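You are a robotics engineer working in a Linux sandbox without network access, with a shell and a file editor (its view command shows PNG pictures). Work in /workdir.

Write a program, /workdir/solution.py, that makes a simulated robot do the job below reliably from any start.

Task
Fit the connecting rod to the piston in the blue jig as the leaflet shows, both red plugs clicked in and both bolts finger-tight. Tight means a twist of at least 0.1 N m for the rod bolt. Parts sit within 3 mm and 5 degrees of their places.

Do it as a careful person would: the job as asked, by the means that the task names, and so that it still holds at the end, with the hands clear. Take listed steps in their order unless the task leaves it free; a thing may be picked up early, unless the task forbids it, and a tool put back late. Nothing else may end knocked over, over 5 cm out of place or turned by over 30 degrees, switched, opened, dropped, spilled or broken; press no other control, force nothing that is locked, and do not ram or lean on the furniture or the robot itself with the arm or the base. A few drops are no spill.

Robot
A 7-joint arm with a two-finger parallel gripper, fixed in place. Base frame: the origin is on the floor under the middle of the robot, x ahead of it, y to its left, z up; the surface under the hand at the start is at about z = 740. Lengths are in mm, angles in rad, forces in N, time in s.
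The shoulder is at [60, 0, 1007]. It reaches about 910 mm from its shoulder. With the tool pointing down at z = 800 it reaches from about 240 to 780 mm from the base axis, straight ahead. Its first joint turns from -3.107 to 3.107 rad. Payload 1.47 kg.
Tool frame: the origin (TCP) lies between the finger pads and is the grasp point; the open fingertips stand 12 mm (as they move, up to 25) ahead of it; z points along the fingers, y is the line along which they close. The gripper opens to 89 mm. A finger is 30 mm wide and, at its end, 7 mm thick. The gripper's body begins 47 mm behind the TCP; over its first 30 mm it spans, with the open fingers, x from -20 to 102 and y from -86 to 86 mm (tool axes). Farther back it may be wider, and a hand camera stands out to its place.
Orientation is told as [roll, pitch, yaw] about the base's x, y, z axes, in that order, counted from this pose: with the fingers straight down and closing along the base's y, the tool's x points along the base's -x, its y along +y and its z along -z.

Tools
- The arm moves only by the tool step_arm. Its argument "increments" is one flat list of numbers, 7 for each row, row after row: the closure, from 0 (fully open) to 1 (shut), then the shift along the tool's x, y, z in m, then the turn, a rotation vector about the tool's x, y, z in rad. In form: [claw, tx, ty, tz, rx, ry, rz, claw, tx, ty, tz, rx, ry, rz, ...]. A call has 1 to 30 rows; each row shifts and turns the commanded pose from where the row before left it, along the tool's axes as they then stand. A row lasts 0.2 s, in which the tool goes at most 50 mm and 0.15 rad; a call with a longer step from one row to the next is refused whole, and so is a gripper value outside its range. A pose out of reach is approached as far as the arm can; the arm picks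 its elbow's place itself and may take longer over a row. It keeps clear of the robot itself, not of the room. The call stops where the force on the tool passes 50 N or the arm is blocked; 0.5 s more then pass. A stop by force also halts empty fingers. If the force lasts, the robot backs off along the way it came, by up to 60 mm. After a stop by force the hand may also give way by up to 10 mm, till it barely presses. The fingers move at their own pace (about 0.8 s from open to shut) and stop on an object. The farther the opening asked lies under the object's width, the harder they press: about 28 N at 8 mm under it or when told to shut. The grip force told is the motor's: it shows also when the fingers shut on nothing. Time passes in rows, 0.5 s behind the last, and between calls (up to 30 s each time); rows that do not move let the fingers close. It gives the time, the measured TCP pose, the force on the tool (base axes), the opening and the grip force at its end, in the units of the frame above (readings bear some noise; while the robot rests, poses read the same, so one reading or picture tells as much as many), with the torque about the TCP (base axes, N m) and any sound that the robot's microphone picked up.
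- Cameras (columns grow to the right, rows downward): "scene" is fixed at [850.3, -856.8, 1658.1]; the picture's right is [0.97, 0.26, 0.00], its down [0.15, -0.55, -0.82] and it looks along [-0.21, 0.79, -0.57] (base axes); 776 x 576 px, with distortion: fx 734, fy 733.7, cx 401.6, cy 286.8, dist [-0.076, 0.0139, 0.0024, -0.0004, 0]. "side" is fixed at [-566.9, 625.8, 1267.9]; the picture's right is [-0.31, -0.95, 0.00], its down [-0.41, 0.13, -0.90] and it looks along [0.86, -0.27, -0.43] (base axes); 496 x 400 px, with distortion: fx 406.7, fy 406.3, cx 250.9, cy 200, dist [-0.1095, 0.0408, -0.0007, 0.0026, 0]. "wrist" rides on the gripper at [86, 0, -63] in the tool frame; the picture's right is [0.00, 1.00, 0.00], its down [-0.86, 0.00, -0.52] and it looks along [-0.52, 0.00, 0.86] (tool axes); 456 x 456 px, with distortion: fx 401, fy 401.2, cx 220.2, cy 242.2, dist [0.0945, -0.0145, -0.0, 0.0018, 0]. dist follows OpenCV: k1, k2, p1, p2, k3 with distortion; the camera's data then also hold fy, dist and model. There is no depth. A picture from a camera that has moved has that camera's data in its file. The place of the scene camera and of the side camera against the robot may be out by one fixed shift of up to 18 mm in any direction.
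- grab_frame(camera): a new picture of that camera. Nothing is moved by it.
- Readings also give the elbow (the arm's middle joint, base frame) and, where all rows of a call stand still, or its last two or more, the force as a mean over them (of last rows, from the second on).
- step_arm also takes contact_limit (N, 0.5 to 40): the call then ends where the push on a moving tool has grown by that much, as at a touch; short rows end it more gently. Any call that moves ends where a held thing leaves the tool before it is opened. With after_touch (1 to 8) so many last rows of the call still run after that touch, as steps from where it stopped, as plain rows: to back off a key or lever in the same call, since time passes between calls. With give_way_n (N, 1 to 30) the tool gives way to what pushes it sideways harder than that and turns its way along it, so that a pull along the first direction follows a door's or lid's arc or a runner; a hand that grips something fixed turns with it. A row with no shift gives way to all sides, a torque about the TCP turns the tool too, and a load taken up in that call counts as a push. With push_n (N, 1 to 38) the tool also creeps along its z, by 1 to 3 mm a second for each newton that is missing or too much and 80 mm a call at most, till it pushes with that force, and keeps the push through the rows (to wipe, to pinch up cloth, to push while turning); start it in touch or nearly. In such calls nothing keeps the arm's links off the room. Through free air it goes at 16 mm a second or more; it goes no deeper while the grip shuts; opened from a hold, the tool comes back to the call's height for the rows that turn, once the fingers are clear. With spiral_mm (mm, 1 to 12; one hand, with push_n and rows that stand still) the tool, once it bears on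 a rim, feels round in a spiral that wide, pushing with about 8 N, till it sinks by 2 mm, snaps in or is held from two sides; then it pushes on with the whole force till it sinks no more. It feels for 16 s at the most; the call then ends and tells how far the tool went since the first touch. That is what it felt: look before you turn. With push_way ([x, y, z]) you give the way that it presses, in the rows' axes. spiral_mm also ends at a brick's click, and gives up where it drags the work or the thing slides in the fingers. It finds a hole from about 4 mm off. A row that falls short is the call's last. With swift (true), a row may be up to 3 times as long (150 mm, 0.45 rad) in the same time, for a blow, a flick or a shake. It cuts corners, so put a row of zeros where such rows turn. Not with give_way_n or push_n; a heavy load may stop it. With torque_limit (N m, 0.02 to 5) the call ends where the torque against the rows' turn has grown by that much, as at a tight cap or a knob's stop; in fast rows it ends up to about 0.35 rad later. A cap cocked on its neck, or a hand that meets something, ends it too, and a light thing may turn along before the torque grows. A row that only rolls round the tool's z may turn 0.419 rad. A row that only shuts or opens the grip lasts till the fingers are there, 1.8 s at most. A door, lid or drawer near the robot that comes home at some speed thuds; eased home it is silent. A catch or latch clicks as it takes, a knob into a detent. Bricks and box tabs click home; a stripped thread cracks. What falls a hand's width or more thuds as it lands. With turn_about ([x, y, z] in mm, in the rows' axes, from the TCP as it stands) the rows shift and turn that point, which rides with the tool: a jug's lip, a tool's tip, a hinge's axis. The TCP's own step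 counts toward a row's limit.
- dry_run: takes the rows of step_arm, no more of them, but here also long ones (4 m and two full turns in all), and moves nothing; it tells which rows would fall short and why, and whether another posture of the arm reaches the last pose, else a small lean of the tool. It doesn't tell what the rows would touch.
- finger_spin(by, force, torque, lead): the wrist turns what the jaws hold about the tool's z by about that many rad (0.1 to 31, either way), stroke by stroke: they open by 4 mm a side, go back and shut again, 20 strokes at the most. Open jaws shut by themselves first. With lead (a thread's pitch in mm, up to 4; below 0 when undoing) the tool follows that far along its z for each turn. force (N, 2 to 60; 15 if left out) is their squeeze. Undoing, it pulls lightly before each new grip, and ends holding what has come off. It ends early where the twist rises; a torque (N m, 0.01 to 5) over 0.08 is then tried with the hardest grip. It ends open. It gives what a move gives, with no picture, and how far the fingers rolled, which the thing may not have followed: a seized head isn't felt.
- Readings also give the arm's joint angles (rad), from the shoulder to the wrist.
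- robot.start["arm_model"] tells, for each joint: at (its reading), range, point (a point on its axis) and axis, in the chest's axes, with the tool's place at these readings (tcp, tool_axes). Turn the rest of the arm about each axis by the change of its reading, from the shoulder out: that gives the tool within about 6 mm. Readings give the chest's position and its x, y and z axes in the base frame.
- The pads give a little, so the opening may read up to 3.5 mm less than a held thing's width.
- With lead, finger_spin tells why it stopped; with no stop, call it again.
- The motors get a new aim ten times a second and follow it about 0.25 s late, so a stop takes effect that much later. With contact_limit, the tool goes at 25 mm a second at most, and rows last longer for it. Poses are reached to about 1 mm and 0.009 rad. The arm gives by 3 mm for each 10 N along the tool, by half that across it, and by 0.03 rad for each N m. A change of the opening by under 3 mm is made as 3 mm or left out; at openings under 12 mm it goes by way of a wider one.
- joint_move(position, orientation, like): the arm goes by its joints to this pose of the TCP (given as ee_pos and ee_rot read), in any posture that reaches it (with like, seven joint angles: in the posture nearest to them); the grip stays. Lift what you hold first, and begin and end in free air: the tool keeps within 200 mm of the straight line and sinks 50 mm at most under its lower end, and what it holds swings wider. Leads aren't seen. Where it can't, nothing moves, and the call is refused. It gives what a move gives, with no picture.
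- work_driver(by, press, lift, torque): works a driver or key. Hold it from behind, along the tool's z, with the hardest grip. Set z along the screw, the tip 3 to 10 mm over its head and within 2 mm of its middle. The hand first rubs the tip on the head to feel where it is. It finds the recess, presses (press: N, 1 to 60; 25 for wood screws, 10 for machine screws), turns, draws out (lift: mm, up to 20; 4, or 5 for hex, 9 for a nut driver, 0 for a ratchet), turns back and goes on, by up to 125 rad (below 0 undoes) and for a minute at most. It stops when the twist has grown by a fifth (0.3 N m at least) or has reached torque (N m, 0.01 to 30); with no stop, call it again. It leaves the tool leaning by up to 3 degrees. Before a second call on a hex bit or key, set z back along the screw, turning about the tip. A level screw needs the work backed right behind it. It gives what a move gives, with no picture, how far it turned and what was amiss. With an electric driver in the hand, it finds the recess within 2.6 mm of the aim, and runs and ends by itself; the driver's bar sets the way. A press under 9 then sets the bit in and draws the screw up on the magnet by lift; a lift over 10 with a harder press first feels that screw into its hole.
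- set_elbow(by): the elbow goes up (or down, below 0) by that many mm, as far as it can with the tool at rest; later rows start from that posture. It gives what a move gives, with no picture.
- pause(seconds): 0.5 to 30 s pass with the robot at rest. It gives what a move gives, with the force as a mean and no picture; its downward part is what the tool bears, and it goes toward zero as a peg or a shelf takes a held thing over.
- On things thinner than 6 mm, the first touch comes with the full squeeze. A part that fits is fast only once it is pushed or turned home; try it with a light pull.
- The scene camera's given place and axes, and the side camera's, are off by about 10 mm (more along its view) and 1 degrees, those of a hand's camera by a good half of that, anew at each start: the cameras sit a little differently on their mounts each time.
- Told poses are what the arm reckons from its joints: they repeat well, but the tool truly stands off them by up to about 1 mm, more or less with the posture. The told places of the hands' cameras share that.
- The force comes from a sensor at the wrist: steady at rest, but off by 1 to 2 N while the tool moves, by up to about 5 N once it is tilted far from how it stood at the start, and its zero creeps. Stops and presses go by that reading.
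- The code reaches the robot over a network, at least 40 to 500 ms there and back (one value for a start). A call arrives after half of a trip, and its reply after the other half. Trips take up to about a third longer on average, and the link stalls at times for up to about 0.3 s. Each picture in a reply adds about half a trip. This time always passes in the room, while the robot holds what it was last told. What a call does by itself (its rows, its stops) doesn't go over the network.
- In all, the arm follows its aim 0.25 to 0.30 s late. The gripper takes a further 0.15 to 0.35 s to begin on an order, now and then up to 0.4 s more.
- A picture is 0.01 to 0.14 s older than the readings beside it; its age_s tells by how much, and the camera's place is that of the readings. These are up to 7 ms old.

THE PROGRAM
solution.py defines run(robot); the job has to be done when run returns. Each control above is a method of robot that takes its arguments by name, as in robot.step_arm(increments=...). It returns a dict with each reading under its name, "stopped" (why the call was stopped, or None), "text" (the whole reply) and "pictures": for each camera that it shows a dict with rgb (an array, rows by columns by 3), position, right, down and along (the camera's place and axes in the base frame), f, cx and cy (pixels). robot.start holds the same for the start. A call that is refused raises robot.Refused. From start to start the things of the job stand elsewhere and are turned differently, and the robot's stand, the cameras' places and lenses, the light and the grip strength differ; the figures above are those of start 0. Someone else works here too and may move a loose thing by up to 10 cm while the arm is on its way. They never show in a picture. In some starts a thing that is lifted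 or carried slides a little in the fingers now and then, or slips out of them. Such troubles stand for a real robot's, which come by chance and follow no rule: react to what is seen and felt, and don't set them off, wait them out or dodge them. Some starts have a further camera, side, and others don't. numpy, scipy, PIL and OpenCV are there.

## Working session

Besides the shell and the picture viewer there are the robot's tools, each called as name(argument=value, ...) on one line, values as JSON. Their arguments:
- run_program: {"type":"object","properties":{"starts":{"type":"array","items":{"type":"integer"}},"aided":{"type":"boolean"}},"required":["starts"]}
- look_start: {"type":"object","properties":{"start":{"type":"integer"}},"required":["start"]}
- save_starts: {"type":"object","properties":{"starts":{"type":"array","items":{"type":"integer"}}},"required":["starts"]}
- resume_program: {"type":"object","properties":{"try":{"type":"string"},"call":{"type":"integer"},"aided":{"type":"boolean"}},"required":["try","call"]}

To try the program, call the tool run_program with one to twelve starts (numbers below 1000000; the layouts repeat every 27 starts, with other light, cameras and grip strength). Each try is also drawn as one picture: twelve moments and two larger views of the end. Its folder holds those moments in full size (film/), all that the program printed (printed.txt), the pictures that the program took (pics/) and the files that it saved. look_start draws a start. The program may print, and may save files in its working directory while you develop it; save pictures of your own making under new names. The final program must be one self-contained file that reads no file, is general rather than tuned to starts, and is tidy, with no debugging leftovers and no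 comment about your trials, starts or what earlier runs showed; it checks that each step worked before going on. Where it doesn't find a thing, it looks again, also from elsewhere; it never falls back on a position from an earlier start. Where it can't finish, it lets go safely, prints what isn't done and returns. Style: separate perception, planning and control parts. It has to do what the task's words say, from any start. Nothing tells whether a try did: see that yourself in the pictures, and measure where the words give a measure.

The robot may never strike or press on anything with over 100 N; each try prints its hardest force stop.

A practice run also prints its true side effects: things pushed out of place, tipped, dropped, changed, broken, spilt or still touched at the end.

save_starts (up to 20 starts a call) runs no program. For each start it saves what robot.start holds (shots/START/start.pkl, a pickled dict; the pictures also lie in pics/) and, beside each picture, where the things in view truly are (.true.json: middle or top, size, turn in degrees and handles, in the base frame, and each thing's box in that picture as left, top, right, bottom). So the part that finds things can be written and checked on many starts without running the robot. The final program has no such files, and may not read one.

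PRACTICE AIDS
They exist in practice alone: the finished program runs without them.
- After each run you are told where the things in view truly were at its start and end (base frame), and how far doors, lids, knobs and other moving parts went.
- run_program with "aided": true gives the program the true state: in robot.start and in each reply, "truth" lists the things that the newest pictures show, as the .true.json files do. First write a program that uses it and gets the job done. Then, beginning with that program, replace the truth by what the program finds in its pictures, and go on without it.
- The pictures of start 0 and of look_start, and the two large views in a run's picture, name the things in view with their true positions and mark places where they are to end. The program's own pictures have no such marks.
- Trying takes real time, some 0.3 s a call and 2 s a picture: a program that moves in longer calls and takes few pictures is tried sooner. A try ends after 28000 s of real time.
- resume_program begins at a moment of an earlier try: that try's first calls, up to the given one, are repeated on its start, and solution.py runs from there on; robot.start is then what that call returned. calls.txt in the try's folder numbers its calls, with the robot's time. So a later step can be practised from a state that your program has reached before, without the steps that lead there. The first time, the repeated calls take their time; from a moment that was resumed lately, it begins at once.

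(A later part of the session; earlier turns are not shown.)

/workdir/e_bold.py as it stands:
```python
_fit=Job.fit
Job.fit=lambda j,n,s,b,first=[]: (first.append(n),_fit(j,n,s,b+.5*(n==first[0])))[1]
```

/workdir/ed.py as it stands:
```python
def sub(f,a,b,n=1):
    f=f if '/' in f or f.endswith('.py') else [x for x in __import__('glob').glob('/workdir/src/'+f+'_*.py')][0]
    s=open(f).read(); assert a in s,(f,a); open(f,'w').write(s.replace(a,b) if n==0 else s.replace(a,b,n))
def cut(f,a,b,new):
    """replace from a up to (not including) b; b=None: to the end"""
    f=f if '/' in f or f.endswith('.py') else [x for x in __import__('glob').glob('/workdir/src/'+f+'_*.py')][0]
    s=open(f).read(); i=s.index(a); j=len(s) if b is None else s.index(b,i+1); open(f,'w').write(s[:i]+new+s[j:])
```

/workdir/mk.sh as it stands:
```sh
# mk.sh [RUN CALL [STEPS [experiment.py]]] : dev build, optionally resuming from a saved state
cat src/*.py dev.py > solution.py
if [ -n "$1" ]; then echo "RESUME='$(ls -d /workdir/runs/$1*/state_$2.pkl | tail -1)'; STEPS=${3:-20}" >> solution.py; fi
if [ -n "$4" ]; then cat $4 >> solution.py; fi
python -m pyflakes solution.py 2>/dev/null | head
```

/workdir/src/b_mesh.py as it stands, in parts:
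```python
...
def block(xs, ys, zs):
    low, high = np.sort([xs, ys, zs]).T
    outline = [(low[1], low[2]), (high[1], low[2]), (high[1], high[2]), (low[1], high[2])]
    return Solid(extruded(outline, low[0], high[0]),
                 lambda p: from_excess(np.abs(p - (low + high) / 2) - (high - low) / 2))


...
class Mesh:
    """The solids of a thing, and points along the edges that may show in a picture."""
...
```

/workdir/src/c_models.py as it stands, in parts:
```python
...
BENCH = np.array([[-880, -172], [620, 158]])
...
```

resume_program(try="058_start80", call=333, aided=true)

```text
start 80: the program ran to its end; ended at 1280 s after 242 calls; force stops 0; side effects: none; picture: runs/064_start80/film.png
truly, at the start (base frame, mm): connecting rod middle [372.0, 375.0, 831.0], turned -47.0 degrees; rod bearing cap middle [523.0, 99.0, 757.0], turned 162.0 degrees; bare piston middle [266.0, 492.0, 790.0], turned -45.0 degrees; gudgeon pin middle [122.0, 430.0, 754.0], turned 135.0 degrees; bearing shell middle [359.0, 583.0, 753.0], turned -173.0 degrees; bearing shell middle [549.0, 217.0, 753.0], turned -52.0 degrees; yellow transit core middle [467.0, 471.0, 768.0], turned 52.0 degrees; dowel sleeve middle [121.0, 527.0, 756.0], turned 16.0 degrees; dowel sleeve middle [99.0, 690.0, 756.0], turned 102.0 degrees; red pin plug middle [120.0, 632.0, 767.0], turned 130.0 degrees; red pin plug middle [391.0, 225.0, 767.0], turned 124.0 degrees; rod bolt middle [329.0, 628.0, 747.0], turned 36.0 degrees; rod bolt middle [49.0, 571.0, 755.0], turned 107.0 degrees; orange rod stand middle [379.0, 382.0, 816.0], turned -47.0 degrees; narrow parts board middle [461.0, 281.0, 753.0], turned -49.0 degrees
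truly, at the end (base frame, mm): connecting rod middle [266.0, 492.0, 859.0], turned 136.0 degrees; rod bearing cap middle [523.0, 99.0, 757.0], turned 162.0 degrees; bare piston middle [266.0, 492.0, 790.0], turned -45.0 degrees; gudgeon pin middle [265.0, 493.0, 801.0], turned 136.0 degrees; bearing shell middle [268.0, 624.0, 753.0], turned -126.0 degrees; bearing shell middle [549.0, 217.0, 753.0], turned -52.0 degrees; yellow transit core middle [467.0, 471.0, 768.0], turned 52.0 degrees; dowel sleeve middle [121.0, 527.0, 756.0], turned 16.0 degrees; dowel sleeve middle [99.0, 690.0, 756.0], turned 102.0 degrees; red pin plug middle [120.0, 632.0, 767.0], turned 130.0 degrees; red pin plug middle [391.0, 225.0, 767.0], turned 124.0 degrees; rod bolt middle [328.0, 625.0, 747.0], turned -74.0 degrees; rod bolt middle [49.0, 571.0, 755.0], turned 107.0 degrees; orange rod stand middle [380.0, 381.0, 816.0], turned -47.0 degrees; narrow parts board middle [461.0, 281.0, 753.0], turned -49.0 degrees
rod: the hand met something on its way to the rod
rod: the hand met something on its way to the rod
rod: the hand met something on its way to the rod
left []
```

```bash
cd /workdir && cut -c1-220 runs/064_start80/log.txt | head -90
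```

```text
== rod 0.5 [c334 p-1] clock 775 real 419 cpu 1
  confirm True rod [ 578.3 -106.9   50.4] z[ 0.85 -0.48  0.24] 0.54 by 0.2 mm 0.2 deg [c340 p1]
  plan ('[ 572.7 -103.8   48.8] tilt 76 lean 0 cam -29', 'w 24.0 op 37', '') 0s
  true_up 2.1 0.004 -> 0.7 0.002
  touch 5 [ 590.3 -112.4   53.6] F[ 1.8 -0.1  0.3] op 36.8 the force on the tool changed by as much as w to go 20.1 [c349 p2]
  !!! the hand met something on its way to the rod [c350 p2]
search None [513.3 -70.4  32.1]
    confirm True cap [459.6 -97.6  -0. ] lying 0.60 by 0.2 mm 0.0 deg [c372 p8]
  review 6 new:  doubts [] lacking [] 1s [c372 p8]
== rod 1.0 [c372 p8] clock 837 real 458 cpu 4
  confirm True rod [ 578.3 -106.8   50.6] z[ 0.85 -0.48  0.24] 0.54 by 0.0 mm 0.2 deg [c380 p10]
  plan ('[ 572.7 -103.7   49. ] tilt 76 lean -0 cam -29', 'w 24.0 op 37', '') 0s
  true_up 3.0 0.003 -> 0.5 0.003
  touch 5 [ 589.9 -113.2   53.3] F[ 0.4 -0.4 -0.1] op 36.8 the force on the tool changed by as much as w to go 20.1 [c388 p11]
  !!! the hand met something on its way to the rod [c389 p11]
search None [513.3 -70.3  32.2]
    confirm True cap [459.6 -97.6   0. ] lying 0.58 by 0.1 mm 0.1 deg [c411 p17]
  review 6 new:  doubts [] lacking [] 1s [c411 p17]
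== rod 1.5 [c411 p17] clock 901 real 494 cpu 7
  confirm True rod [ 578.3 -107.    50.4] z[ 0.85 -0.47  0.24] 0.53 by 0.3 mm 0.0 deg [c419 p19]
  plan ('[ 571.5 -103.1   48.4] tilt 76 lean -0 cam -29', 'w 24.0 op 37', '') 0s
  true_up 2.6 0.005 -> 0.8 0.007
  touch 5 [ 589.4 -113.4   53. ] F[ 1.2 -0.1  0.4] op 36.8 the force on the tool changed by as much as w to go 21.2 [c427 p20]
  !!! the hand met something on its way to the rod [c428 p20]
search None [513.3 -70.5  31.9]
    confirm True cap [459.7 -97.7  -0.1] lying 0.58 by 0.1 mm 0.1 deg [c452 p26]
  review 6 new:  doubts [[228.0, -13.0], [210.0, -19.0], [252.0, -7.0]] lacking [] 1s [c452 p26]
== rod 2.0 [c452 p26] clock 968 real 532 cpu 10
  confirm True rod [ 578.1 -106.8   50.4] z[ 0.85 -0.48  0.24] 0.51 by 0.3 mm 0.0 deg [c460 p28]
  plan ('[ 572.5 -103.6   48.8] tilt 76 lean 0 cam 151', 'w 24.0 op 37', '') 0s
  true_up 2.8 0.003 -> 0.8 0.003
  picked op 24.1 refit 0.2 mm 0.3 deg [c473 p30]
  SHOVE? stuck False core [157.  126.9  28.1] lying 0.47 24s
  SHOVE? stuck True shell [-47.1 107.   26.5] lying 0.60 33s
  pads 0.61 [-2.5  1.7] -1.6 deg true [ 2.  0. -2.] tilt 73 p31
  SHOVE shell [-47.1 107.   26.5] lying 0.60 ('[-53.9  95.9 135.1] tilt 30 lean 0 cam 22', 24.0, array([-60., -16.])) 96s
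  pads 0.56 [-1.  -0.7] 0.2 deg true [-1. -1.  0.] tilt 27 p32
  true_up 1.0 0.005 -> 0.5 0.008
  pads 0.66 [-1.1 -1.4] -1.6 deg true [ 1.  0. -1.] tilt 28 p33
  pads 0.64 [-0.2 -0.2] -0.1 deg true [ 0.  0. -0.] tilt 28 p34
  pads 0.65 [-0.2 -0.1] -0.1 deg true [1. 1. 0.] tilt 28 p35
  pads 0.65 [0.3 0.2] -0.2 deg true [ 0.  1. -0.] tilt 28 p36
  !!! not firm (np.float64(0.8874887268599414), np.float64(0.052909648506775805)) [c496 p36]
  carried [ -0.1   0.8 189.2] tilt 3 lean -0 cam 90 gap 0 op 32.0 [c500 p36]
  pads 0.62 [-0.2 -0.1] 0.2 deg true [ 1.  1. -1.] tilt 0 p37
  jig seen [-0.2  0.   0.9]
  touch 8 [  0.3   1.8 189.4] F[ 0.8 -0.1 -2.8] op 24.1 the force on the tool changed by as much as w to go 2.5 [c505 p37]
  advanced short -0.6 [  0.3   1.8 189.4] F[ 0.8 -0.1 -2.8] op 24.1 the force on the tool changed by as much as w [c505 p37]
  left [ -0.2   0.  234.8] F[ 0.5 -0.5 -0.2] op 31.9  [c507 p37]
  check 0.60 [-0.3  0.1  0.2] r[ 0.1 -0.  -0.1] true [ 0.  1. -1.] tilt 0 [c514 p39]
search None [-107.    91.1   13.3]
    confirm True plug [-205.    -4.3   27. ] z[ 1.    0.04 -0.  ] 0.43 by 0.3 mm 0.2 deg [c538 p45]
    confirm True sleeve [-257.6   22.5   16.1] lying 0.50 by 0.1 mm 0.3 deg [c538 p45]
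    confirm True sleeve [-127.2  -77.8   15.9] lying 0.52 by 0.3 mm 0.0 deg [c538 p45]
    confirm True shell [-91.9  94.9  26.4] lying 0.56 by 3.6 mm 14.8 deg [c538 p45]
    confirm True bolt [-60.3 132.4   8.3] lying 0.40 by 0.3 mm 0.2 deg [c538 p45]
  review 6 new:  doubts [[57.0, 86.0], [39.0, 86.0]] lacking [] 10s [c538 p45]
== pin 0.0 [c538 p45] clock 1185 real 939 cpu 197
  confirm True pin [ -57.4 -145.5   13.7] lying 0.57 by 0.4 mm 0.1 deg [c545 p47]
  plan ('[ -85.6 -145.4   29.8] tilt 10 lean 0 cam 180', 'w 27.4 op 40', '') 2s
  picked op 26.7 refit 0.3 mm 0.2 deg [c555 p49]
  carried [-65.1  -0.   77. ] tilt 10 lean -0 cam -180 gap 37 op 35.4 [c557 p49]
  pads 0.68 [ 0. -0.] 0.1 deg true [ 0.  0. -1.] tilt 159 p50
  jig seen [ 0.4  0.5 -0.8]
  advanced short 1.0 [-65.7   0.4  76.9] F[ 0.1 -0.4  0.2] op 26.7  [c561 p50]
  left [-73.5   0.1 121.4] F[ 0.5 -0.5  0.1] op 35.7  [c563 p50]
  jig seen [-0.5 -0.1 -0.3]
  true_up 1.0 0.005 -> 0.2 0.005
  advanced short -2.9 [-59.4   0.5  69. ] F[ 0.3 -0.4  0.2] op 4.9  [c571 p51]
FINAL pin [-1  1  0]/155;
end [c574 p51] clock 1280 real 1019 cpu 214
```

View /workdir/runs/064_start80/film.png

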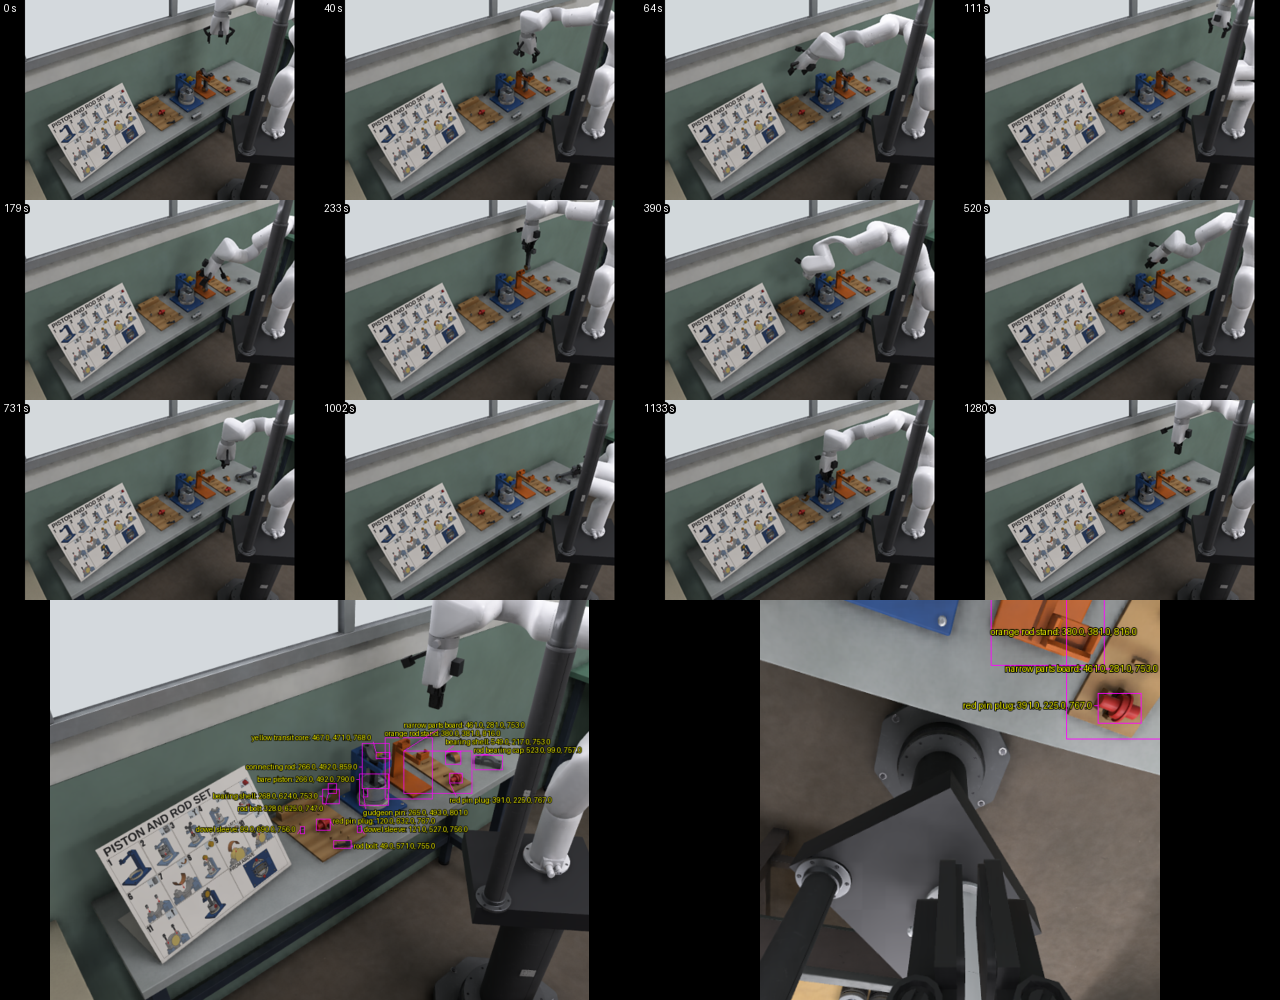

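```bash
cd /workdir && grep -n "BENCH\|ROOM\|UNSEEN\|LOW_THINGS\|LEFT_END" src/*.py | cut -c1-220; cat src/p2_room.py
```

```text
src/c_models.py:5:BENCH_HEIGHT = 740.5
src/c_models.py:14:BENCH = np.array([[-880, -172], [620, 158]])
src/c_models.py:73:BENCH_TOP = Mesh([block(BENCH[:, 0], BENCH[:, 1], (-30, 0))], spacing=12)
src/c_models.py:74:ROOM = Mesh([block(BENCH[:, 0], BENCH[:, 1], (-60, 0)), block((-1500, 1500), (WALL, 400), (-60, 1200)),
src/c_models.py:76:LOW_THINGS = Mesh([block(BENCH[:, 0], BENCH[:, 1], (0, 62))], spacing=500)
src/c_models.py:77:LEFT_END = Mesh([block((-950, -340), (-172, 400), (0, 280))], spacing=500)
src/c_models.py:78:UNSEEN = Mesh([block((-950, 680), (-220, 400), (-60, 215)), block((-950, -290), (-220, 400), (0, 290)),
src/d3_jig.py:14:        spot = view.on_level(middles[patch], BENCH_HEIGHT + 60) - 60 * Z
src/d4_fixtures.py:54:        xs, ys = span(-480, BENCH[1, 0] - 30, self.CELL), span(BENCH[0, 1], BENCH[1, 1], self.CELL)
src/d4_fixtures.py:107:ON_BENCH = spread([8, 8, 0.3, 0.002, 0.002, 0.1])
src/d4_fixtures.py:115:    bodies = [Body(mesh, fitted(Body(mesh, T), views, others, ON_BENCH, (8, 4, 2, 2))) for _, T in guesses[:4]]
src/d5_parts.py:42:    return (-2.5 < sunk < 3 and not known and in_box(apply(inv(jig), part.middle)[:2], *BENCH)
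src/d5_parts.py:75:                     for body in flat if body.mesh is not BENCH_TOP)
src/d6_scene.py:67:        unseen = [] if "leaflet" in self.fixtures else [Body(LEFT_END, self.jig)]
src/d6_scene.py:68:        return [*self.bodies(*without), *unseen, Body(ROOM, self.jig)]
src/d6_scene.py:97:        flat = [self.jig_body, Body(BENCH_TOP, self.jig), *(b for b in self.fixtures.values() if b.mesh is not LEAFLET)]
src/p3_route.py:36:            heights = poses[:, 2, 3] - BENCH_HEIGHT
src/p4b_rough.py:194:        height = (poses[:, :3, :3] @ self.nose + poses[:, :3, 3])[:, 2] - BENCH_HEIGHT
src/p4c_transfer.py:3:    places = grid(span(-300, 560, 20), span(BENCH[0, 1] + max(radius + 10, 45), BENCH[1, 1] - 70, 15), [0])
src/p4c_transfer.py:4:    spots, things = apply(jig, places), [body for body in space.bodies if body.mesh is not ROOM]
src/p4c_transfer.py:11:             + np.minimum(places[:, 1] - BENCH[0, 1], 100) / 120 + np.minimum(BENCH[1, 0] - places[:, 0], 150) / 200)
src/p4c_transfer.py:100:        return (in_box(apply(inv(self.jig), ends[:, :3, 3])[:, :2], BENCH[0] + 45, BENCH[1] - 45).all()
src/q2_lookout.py:49:        views = self.tour([Body(UNSEEN, jig)], apply(jig, corners), [], [apply(jig, middle)], (300, 380), 4, 4)
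src/q2_lookout.py:54:        views += self._look_over_bench(jig, [Body(UNSEEN, jig)], [Body(JIG, jig)])
src/q2_lookout.py:60:        close = self.tour([*scene.obstacles(), Body(LOW_THINGS, jig)], apply(jig, corners), scene.bodies(scene.jig_body),
src/q2_lookout.py:76:        obstacles = [*scene.obstacles(), Body(LOW_THINGS, scene.jig)]
src/q2_lookout.py:83:            points = points[in_box(points, [*BENCH[0], 0], [*BENCH[1], 20]) & (np.linalg.norm(points - middle, axis=1) < 125)]
class Balls:
    """A cluster of balls that stands for a piece of the robot, or for what it carries."""

    def __init__(self, *sets):
        self.centres = np.concatenate([centres for _, centres in sets])
        self.radii = np.concatenate([np.full(len(centres), float(radius)) for radius, centres in sets])
        self.middle = (self.centres.min(0) + self.centres.max(0)) / 2
        self.bound = np.max(np.linalg.norm(self.centres - self.middle, axis=1) + self.radii)

    def clearance(self, poses, bodies, cap):
        """Least distance, up to cap, of the cluster from the bodies at each of the poses."""
        least = np.full(len(poses), float(cap))
        middles = poses[:, :3, :3] @ self.middle + poses[:, :3, 3]
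        for body in bodies:
            reach = self.bound + cap
            near = np.flatnonzero(body.mesh.distance(apply(inv(body.T), middles), reach + 1) < reach)
            for index in np.array_split(near, 1 + len(near) // 2000) if len(near) else ():
                local = inv(body.T) @ poses[index]
                points = self.centres @ local[:, :3, :3].transpose(0, 2, 1) + local[:, None, :3, 3]
                found = body.mesh.distance(points, self.radii.max() + cap) - self.radii
                least[index] = np.minimum(least[index], found.min(1))
        return least


def both_sides(points):
    return np.concatenate([points, points * [1, -1, 1]])


@functools.lru_cache(None)
def blades(opening):
    """The thin ends of the fingers, which have to go close to things."""
    half, tip = opening / 2, fingertip(opening)
    points = grid(span(-15.4, 15.4, 3.85), (half, half + 3.7, half + 7.4), tip - span(0, 16, 4))
    skin = (np.abs(points[:, 0]) > 15) | (np.abs(points[:, 1] - half - 3.7) > 1) | (points[:, 2] > tip - 1)
    return Balls((0, both_sides(points[skin])),
                 (6, both_sides(grid((-10.5, -3.5, 3.5, 10.5), [half + 6.5], tip - span(22, 43, 7)))))


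@functools.lru_cache(None)
def bulk(opening):
    """The rest of the hand: knuckles, body, camera and wrist."""
    half, tip = opening / 2, fingertip(opening)
    link = math.asin((half - 9) / 55) + rad(24.4)
    knuckle = np.array([0, 29.5 + 55.5 * math.sin(link), -93 + 55.5 * math.cos(link)])
    links = np.concatenate([np.linspace(end, knuckle, 5) for end in ([0, 35, -91], [0, half + 22, tip - 61])])
    return [Balls((10, both_sides(links)), (10, both_sides(grid((-6, 6), [half + 11], [tip - 50])))),
            Balls((13, grid((-9, 9), span(-38, 38, 19), [-59])), (28, grid([0], (-24, 0, 24), [-90])),
                  (37, grid([0], (-12, 12), [-125])), (14, grid([-43], (-6, 6), (-90, -108))),
                  (8, grid([12], span(-36, 36, 12), [-39])), (12, grid([17], span(-32, 32, 16), (-59, -78)))),
            Balls((19, grid([90], (-3, 3), [-82])), (12, np.linspace([45, 0, -121], [75, 0, -98], 3))),
            Balls((44, grid([0], [0], span(-215, -165, 25))), (55, grid([0], [0], [-245])))]


def load_of(kind, hold):
    """A part that is held with the tool at `hold` in its own frame."""
    return Balls((0, apply(inv(hold), kind.skin)))


class Space:
    """Tells how clear of a set of bodies the robot stays."""

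    def __init__(self, kinematics, bodies):
        self.kinematics = kinematics
        self.bodies = [*bodies, Body(PEDESTAL, np.eye(4))]

    def of_bulk(self, poses, opening, cap):
        least = np.full(len(poses), float(cap))
        for balls in bulk(opening):
            index = np.flatnonzero(least > 0)
            found = balls.clearance(poses[index], [*self.bodies, Body(TRUNK, np.eye(4))], cap)
            least[index] = np.minimum(least[index], found)
        return least

    def of_blades(self, poses, opening, cap):
        return blades(opening).clearance(poses, self.bodies, cap)

    def of_arm(self, q, cap):
        _, joints, _ = self.kinematics.forward(q)
        elbow, wrist, neck = joints[:, 3], joints[:, 5], joints[:, 6]
        shares = np.linspace(0, 1, 6)[:, None, None]
        centres = np.concatenate([elbow + shares * (wrist - elbow), [(wrist + neck) / 2]])
        radii = np.array([105, 95, 85, 75, 70, 70, 65])[:, None]
        found = [body.mesh.distance(apply(inv(body.T), centres), 105 + cap) - radii for body in self.bodies]
        found.append(TRUNK.distance(centres[3:], 105 + cap) - 40)
        return np.minimum(np.concatenate(found).min(0), cap)

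    def margins(self, q, opening, load=None, poses=None, cap=15):
        """Least clearance of the whole robot and its load in each of the postures."""
        poses = self.kinematics.forward(q)[0] if poses is None else poses
        found = [self.of_bulk(poses, opening, cap + 2) - 2, self.of_blades(poses, opening, cap), self.of_arm(q, cap)]
        if load is not None:
            found.append(load.clearance(poses, self.bodies, cap))
        return np.min(found, axis=0)

    def postures(self, goals):
        """The easiest free posture for each tool pose, and its cost, which is infinite without one."""
        best, costs = np.zeros((len(goals), 7)), np.full(len(goals), np.inf)
        index = np.flatnonzero(self.kinematics.in_reach(goals))
        for swing, bend in ((0, 1.4), (0, -0.7), (0.7, 1.0), (-0.7, 1.0)):
            if not len(index):
                break
            q, reached = self.kinematics.solve(goals[index], swing, bend)
            room = self.of_arm(q, 25)
            cost = np.where(reached & (room > 3), self.kinematics.strain(q) + 0.003 * (25 - room) ** 2, np.inf)
            better = cost < costs[index]
            best[index[better]], costs[index[better]] = q[better], cost[better]
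            index = index[(costs[index] > 0.5) & (q[:, 3] > 0.9)]
        return best, costs

    def line(self, q, start, end, opening, load=None, least=0.5):
        """The posture at the end of a straight move from posture q, or None if it is not free."""
        count = 2 + int(np.dot(gap(start, end), (1, 150)) / 6)
        poses = np.array([between(start, end, s) for s in np.linspace(0, 1, count)])
        path, reached = self.kinematics.refine(poses, np.tile(q, (count, 1)))
        if not reached.all() or not self.kinematics.within_limits(path[1:]).all():
            return None
        if np.abs(np.diff(path, axis=0)).max() > 0.15:
            return None
        margins = self.margins(path, opening, load, poses, cap=5)
        return path[-1] if margins.min() > min(least, margins[0] - 0.3, max(margins[-1] - 0.3, 0.5)) else None
```

```bash
cd /workdir && sed -n 70,84p src/c_models.py && python - <<'E'
from ed import *
sub('c_','ROOM = Mesh([block(BENCH[:, 0], BENCH[:, 1], (-60, 0)),','ROOM = Mesh([block((-1500, 1500), BENCH[:, 1], (-60, 0)),')
E
sed -n 74,75p src/c_models.py; sh mk.sh 057_start26 397 1 e_bold.py
```

```text
                     *cradle(pose((0, -90, 0)) @ HALF_TURN)], spacing=3)
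LEAFLET = Mesh([prism([(-96, 3), (-90, 0), (45, 262), (39, 265)], -210, 210), block((-210, 210), (-90, 97), (0, 3)),
                prism([(-88, 3), (86, 3), (-8, 160)], -126, 126)], spacing=6)
BENCH_TOP = Mesh([block(BENCH[:, 0], BENCH[:, 1], (-30, 0))], spacing=12)
ROOM = Mesh([block(BENCH[:, 0], BENCH[:, 1], (-60, 0)), block((-1500, 1500), (WALL, 400), (-60, 1200)),
             block((-1500, 1500), (130, 400), (425, 1200))], spacing=500)
LOW_THINGS = Mesh([block(BENCH[:, 0], BENCH[:, 1], (0, 62))], spacing=500)
LEFT_END = Mesh([block((-950, -340), (-172, 400), (0, 280))], spacing=500)
UNSEEN = Mesh([block((-950, 680), (-220, 400), (-60, 215)), block((-950, -290), (-220, 400), (0, 290)),
               block((-1500, 1500), (WALL - 35, 400), (0, 1200)), block((-1500, 1500), (95, 400), (415, 1200))],
              spacing=500)
PEDESTAL = Mesh([block((-160, 220), (-200, 240), (600, 740)), block((-260, 20), (60, 300), (1520, 1720)),
                 lathe([(0, 740), (40, 740), (40, 1600), (0, 1600)]).at(pose((-120, 190, 0)))], spacing=500)
TRUNK = Mesh([lathe([(0, 740), (75, 740), (115, 940), (115, 1080), (0, 1080)]).at(pose((60, 0, 0)))], spacing=500)

ROOM = Mesh([block(BENCH[:, 0], BENCH[:, 1], (-60, 0)), block((-1500, 1500), (WALL, 400), (-60, 1200)),
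             block((-1500, 1500), (130, 400), (425, 1200))], spacing=500)
Traceback (most recent call last):
  File "<stdin>", line 2, in <module>
  File "/workdir/ed.py", line 2, in sub
    f=f if '/' in f or f.endswith('.py') else [x for x in __import__('glob').glob('/workdir/src/'+f+'_*.py')][0]
                                              ~~~~~~~~~~~~~~~~~~~~~~~~~~~~~~~~~~~~~~~~~~~~~~~~~~~~~~~~~~~~~~~^^^
IndexError: list index out of range
```

resume_program(try="057_start26", call=397, aided=true)

```text
start 26: the program ran to its end; ended at 1887 s after 361 calls; force stops 0; side effects: none; picture: runs/065_start26/film.png
truly, at the start (base frame, mm): connecting rod middle [372.0, 375.0, 831.0], turned -47.0 degrees; rod bearing cap middle [523.0, 99.0, 757.0], turned 162.0 degrees; bare piston middle [266.0, 492.0, 790.0], turned -45.0 degrees; gudgeon pin middle [122.0, 430.0, 754.0], turned 135.0 degrees; bearing shell middle [359.0, 583.0, 753.0], turned -173.0 degrees; bearing shell middle [549.0, 217.0, 753.0], turned -52.0 degrees; yellow transit core middle [467.0, 471.0, 768.0], turned 52.0 degrees; dowel sleeve middle [121.0, 527.0, 756.0], turned 16.0 degrees; dowel sleeve middle [99.0, 690.0, 756.0], turned 102.0 degrees; red pin plug middle [120.0, 632.0, 767.0], turned 130.0 degrees; red pin plug middle [391.0, 225.0, 767.0], turned 124.0 degrees; rod bolt middle [329.0, 628.0, 747.0], turned 36.0 degrees; rod bolt middle [49.0, 571.0, 755.0], turned 107.0 degrees; orange rod stand middle [379.0, 382.0, 816.0], turned -47.0 degrees; narrow parts board middle [461.0, 281.0, 753.0], turned -49.0 degrees
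truly, at the end (base frame, mm): connecting rod middle [266.0, 492.0, 859.0], turned -46.0 degrees; rod bearing cap middle [524.0, 98.0, 757.0], turned 162.0 degrees; bare piston middle [266.0, 492.0, 790.0], turned -45.0 degrees; gudgeon pin middle [266.0, 492.0, 801.0], turned 135.0 degrees; bearing shell middle [266.0, 492.0, 923.0], turned 134.0 degrees; bearing shell middle [549.0, 217.0, 753.0], turned -52.0 degrees; yellow transit core middle [539.0, 416.0, 767.0], turned 65.0 degrees; dowel sleeve middle [292.0, 518.0, 937.0], turned -118.0 degrees; dowel sleeve middle [240.0, 467.0, 937.0], turned 163.0 degrees; red pin plug middle [240.0, 518.0, 801.0], turned -131.0 degrees; red pin plug middle [292.0, 466.0, 801.0], turned 45.0 degrees; rod bolt middle [329.0, 628.0, 747.0], turned 36.0 degrees; rod bolt middle [-28.0, 573.0, 747.0], turned -30.0 degrees; orange rod stand middle [379.0, 382.0, 816.0], turned -47.0 degrees; narrow parts board middle [461.0, 281.0, 753.0], turned -49.0 degrees
lower shell: no good hold on the shell was found
left []
```

```bash
cd /workdir && python - <<'E'
from ed import *
sub('c','ROOM = Mesh([block(BENCH[:, 0], BENCH[:, 1], (-60, 0)),','ROOM = Mesh([block((-1500, 1500), BENCH[:, 1], (-60, 0)),')
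E
cut -c1-200 runs/065_start26/log.txt | head -120
```

```text
== lower shell 0.5 [c398 p-1] clock 890 real 641 cpu 1
  confirm True shell [  2.  130.2  26.4] lying 0.57 by 0.3 mm 0.2 deg [c412 p1]
  SHOVE? stuck True shell [  2.  130.2  26.4] lying 0.57 29s
  confirm True cap [459.9 -97.2  -0. ] lying 0.58 by 0.5 mm 0.1 deg [c421 p3]
  plan ('[ 471.4 -119.6   41.3] tilt 40 lean 0 cam -63', 'w 24.0 op 37', '') 0s
  picked op 24.0 refit 0.4 mm 0.1 deg [c431 p5]
  SHOVE shell [  2.  130.2  26.4] lying 0.57 None 12s
  SHOVE shell [  2.  130.2  26.4] lying 0.57 ('[-95.5 103.9  45.4] tilt 53 lean 41 cam 161', 24.0, array([ 36., -10.])) 112s
  pads 0.42 [-0.4 -0.3] -0.3 deg true [ 1. -0. -0.] tilt 41 p6
  pads 0.43 [-0.2 -0.2] -0.2 deg true [ 1.  1. -0.] tilt 41 p7
  pads 0.40 [0.1 0.1] -0.2 deg true [ 1.  1. -1.] tilt 41 p8
  recover [-67.1  96.1  45.8] F[ 0.5 -1.6 -4.1] op 24.0  [c447 p8]
  touch 4 [ 472.  -119.4   41.2] F[ 0.4  2.  -3. ] op 24.0 the force on the tool changed by as much as w to go 4.9 [c456 p8]
  advanced short -0.2 [ 472.  -119.4   41.2] F[ 0.4  2.  -3. ] op 24.0 the force on the tool changed by as much as w [c456 p8]
  left [ 484.8 -146.3   75.9] F[ 0.3  2.1 -2.5] op 36.9  [c458 p8]
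  search None [ 37.7 120.5  13.2]
      confirm True bolt [-63.4 135.9   8.2] lying 0.46 by 0.1 mm 0.2 deg [c484 p14]
      confirm False shell [ 31.5 122.2  26.4] lying 0.57 by 0.0 mm 0.0 deg [c484 p14]
    review 6 new: shell [ 10.6 131.7  26.4] lying 0.49 doubts [[-186.0, -4.0], [-246.0, 158.0], [186.0, 74.0]] lacking [] 13s [c484 p14]
  confirm True shell [ 11.  131.8  26.4] lying 0.54 by 0.4 mm 0.5 deg [c493 p16]
  plan None 0s
  ROUGH ('[ 48.8 107.6  31.4] tilt 6 lean 6 cam -106', 'w 80.0 op 84', 'STAGE [480.   23.   26.4]') 37s
  SHOVE shell [ 11.  131.8  26.4] lying 0.54 ('[ 57.  115.4  30.4] tilt 20 lean 6 cam 170', 0.0, array([-20.,  -5.])) 29s
  true_up 2.4 0.005 -> 1.0 0.007
  confirm True shell [ -0.6 133.6  26.4] lying 0.52 by 8.1 mm 19.4 deg [c512 p18]
  plan None 0s
  ROUGH None 34s
  SHOVE shell [ -0.6 133.6  26.4] lying 0.52 ('[-20.5 120.7  29.5] tilt 67 lean 8 cam 38', 0.0, array([ -0., -18.])) 94s
  true_up 0.9 0.002 -> 0.4 0.004
  confirm False shell [ -0.6 118.5  26.4] lying 0.52 by 0.0 mm 0.0 deg [c528 p20]
  search shell [ -0.6 118.5  13.2]
      confirm True bolt [-63.3 135.9   8.3] lying 0.47 by 0.1 mm 0.1 deg [c552 p26]
      confirm True core [246.9 140.1  27.8] lying 0.53 by 0.8 mm 4.2 deg [c552 p26]
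    review 6 new: shell [  0.1 128.3  26.4] lying 0.50 doubts [[180.0, 74.0], [162.0, 74.0], [-60.0, -76.0]] lacking [] 14s [c552 p26]
  confirm True shell [ -0.3 128.5  26.4] lying 0.54 by 0.4 mm 0.1 deg [c560 p28]
  plan None 0s
  ROUGH None 29s
  SHOVE shell [ -0.3 128.5  26.4] lying 0.54 ('[-42.1 138.6  28.4] tilt 51 lean -40 cam -85', 0.0, array([17., -5.])) 30s
  confirm True shell [  5.8 128.1  26.4] lying 0.53 by 9.0 mm 17.8 deg [c578 p30]
  plan None 0s
  ROUGH None 29s
  SHOVE shell [  5.8 128.1  26.4] lying 0.53 ('[-31.4 113.5  37.7] tilt 40 lean -39 cam -69', 0.0, array([16., -4.])) 31s
  confirm False shell [ 20.2 124.2  26.4] lying 0.53 by 0.0 mm 0.0 deg [c597 p32]
  search shell [ 20.2 124.2  13.2]
      confirm True bolt [-63.5 135.9   8.3] lying 0.45 by 0.2 mm 0.1 deg [c617 p38]
    review 6 new: shell [  8.5 123.3  26.4] lying 0.53 doubts [[189.0, 74.0], [57.0, -76.0], [57.0, 86.0]] lacking [] 14s [c617 p38]
  confirm True shell [  8.3 123.6  26.4] lying 0.55 by 0.4 mm 0.1 deg [c626 p40]
  plan None 0s
  ROUGH None 31s
  SHOVE shell [  8.3 123.6  26.4] lying 0.55 ('[-32.7 134.2  35. ] tilt 56 lean -39 cam -95', 0.0, array([14., -4.])) 32s
  true_up 1.5 0.003 -> 0.5 0.002
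  confirm True shell [ 13.3 122.8  26.4] lying 0.55 by 7.5 mm 16.2 deg [c646 p42]
  plan None 0s
  ROUGH None 33s
  SHOVE shell [ 13.3 122.8  26.4] lying 0.55 ('[-24.7 106.6  33.4] tilt 39 lean -37 cam -75', 0.0, array([19., -0.])) 95s
  touch 8 [ -9.5 105.8  33.2] F[-0.3 -2.1 -0.6] op 0.0 the force on the tool changed by as much as w to go 3.8 [c652 p42]
  !!! no good hold on the shell was found [c653 p42]
== lower shell 1.0 [c653 p42] clock 1641 real 1917 cpu 786
  confirm True shell [ 17.1 123.6  26.4] lying 0.49 by 8.5 mm 12.4 deg [c666 p44]
  plan None 0s
  ROUGH ('[ 30.4 105.4  35. ] tilt 28 lean -16 cam 25', 'w 20.0 op 24', 'STAGE [380.  -67.   26.4]') 34s
  true_up 1.1 0.003 -> 0.5 0.003
  picked op 3.6 refit 14.5 mm 0.1 deg [c679 p46]
  carried [390.  -67.2  39.3] tilt 28 lean -16 cam 55 gap 0 op 24.0 [c682 p46]
  advanced short -4.0 [390.2 -67.6  35.3] F[ 0.2  1.3 -1.5] op 3.6  [c684 p46]
  left [410.6 -62.4  76.2] F[ 0.1  1.5 -0.8] op 24.0  [c686 p46]
  confirm False shell [380.2 -67.3  22.5] z[-0.  0. -1.] 1.00 by 0.0 mm 0.0 deg [c692 p48]
  search shell [380.2 -67.3   9.3]
      confirm True shell [394.9   5.3  -0.2] lying 0.56 by 0.0 mm 0.5 deg [c713 p54]
      confirm True core [247.  139.   27.8] lying 0.46 by 1.2 mm 3.3 deg [c713 p54]
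      confirm True cap [460.9 -97.4  -0.1] lying 0.56 by 1.1 mm 0.7 deg [c713 p54]
    review 6 new: shell [367.9 -57.5  26.1] lying 0.58 doubts [[273.0, -97.0], [288.0, 125.0], [213.0, 14.0]] lacking [] 13s [c713 p54]
  confirm True shell [367.5 -57.2  26.1] lying 0.62 by 0.5 mm 0.6 deg [c719 p56]
  plan ('[361.8 -51.9  35.1] tilt 30 lean -0 cam 138', 'w 23.7 op 37', '') 5s
  picked op 23.7 refit 0.5 mm 0.1 deg [c728 p58]
  carried [  0.    7.4 214.5] tilt 30 lean -0 cam 90 gap 9 op 31.7 [c731 p58]
  pads 0.54 [-0. -0.] -0.0 deg true [ 1.  1. -0.] tilt 0 p59
  jig seen [-0.1  0.1  1.4]
  TILT 180 slide g [c734 p59]
  touch 4 [ -0.2   7.5 212.5] F[-0.   0.1 -2.1] op 23.7 the force on the tool changed by as much as w to go 8.6 [c735 p59]
  advanced short -3.4 [ -0.2   7.5 212.5] F[-0.   0.1 -2.1] op 23.7 the force on the tool changed by as much as w [c735 p59]
  left [ -0.2 -16.  251.6] F[-0.1  0.8 -2.3] op 31.5  [c737 p59]
  check 0.65 [ 0.3 -0.2 -0.2] r[10.7 -0.2 -0.5] true [-0.  1.  0.] tilt 11 [c743 p61]
  ROLL 10.7 true [ 0.  3. -0.] tilt 11 0s [c743 p61]
  jig seen [ 0.1 -0.1 -0.1]
  advanced short -2.1 [  0.2  23.1 220.6] F[ 1.5 -3.   6.4] op 16.8  [c749 p62]
  check 0.68 [ 0.1  0.  -0.2] r[-0.5  0.1 -0.9] true [0. 1. 0.] tilt 0 [c756 p64]
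  ROLL -0.6 true [ 0.  0. -0.] tilt 0 0s [c756 p64]
FINAL pin [0 0 0]/157; lower shell [0 0 0]/0;
end [c757 p64] clock 1887 real 2125 cpu 855
```

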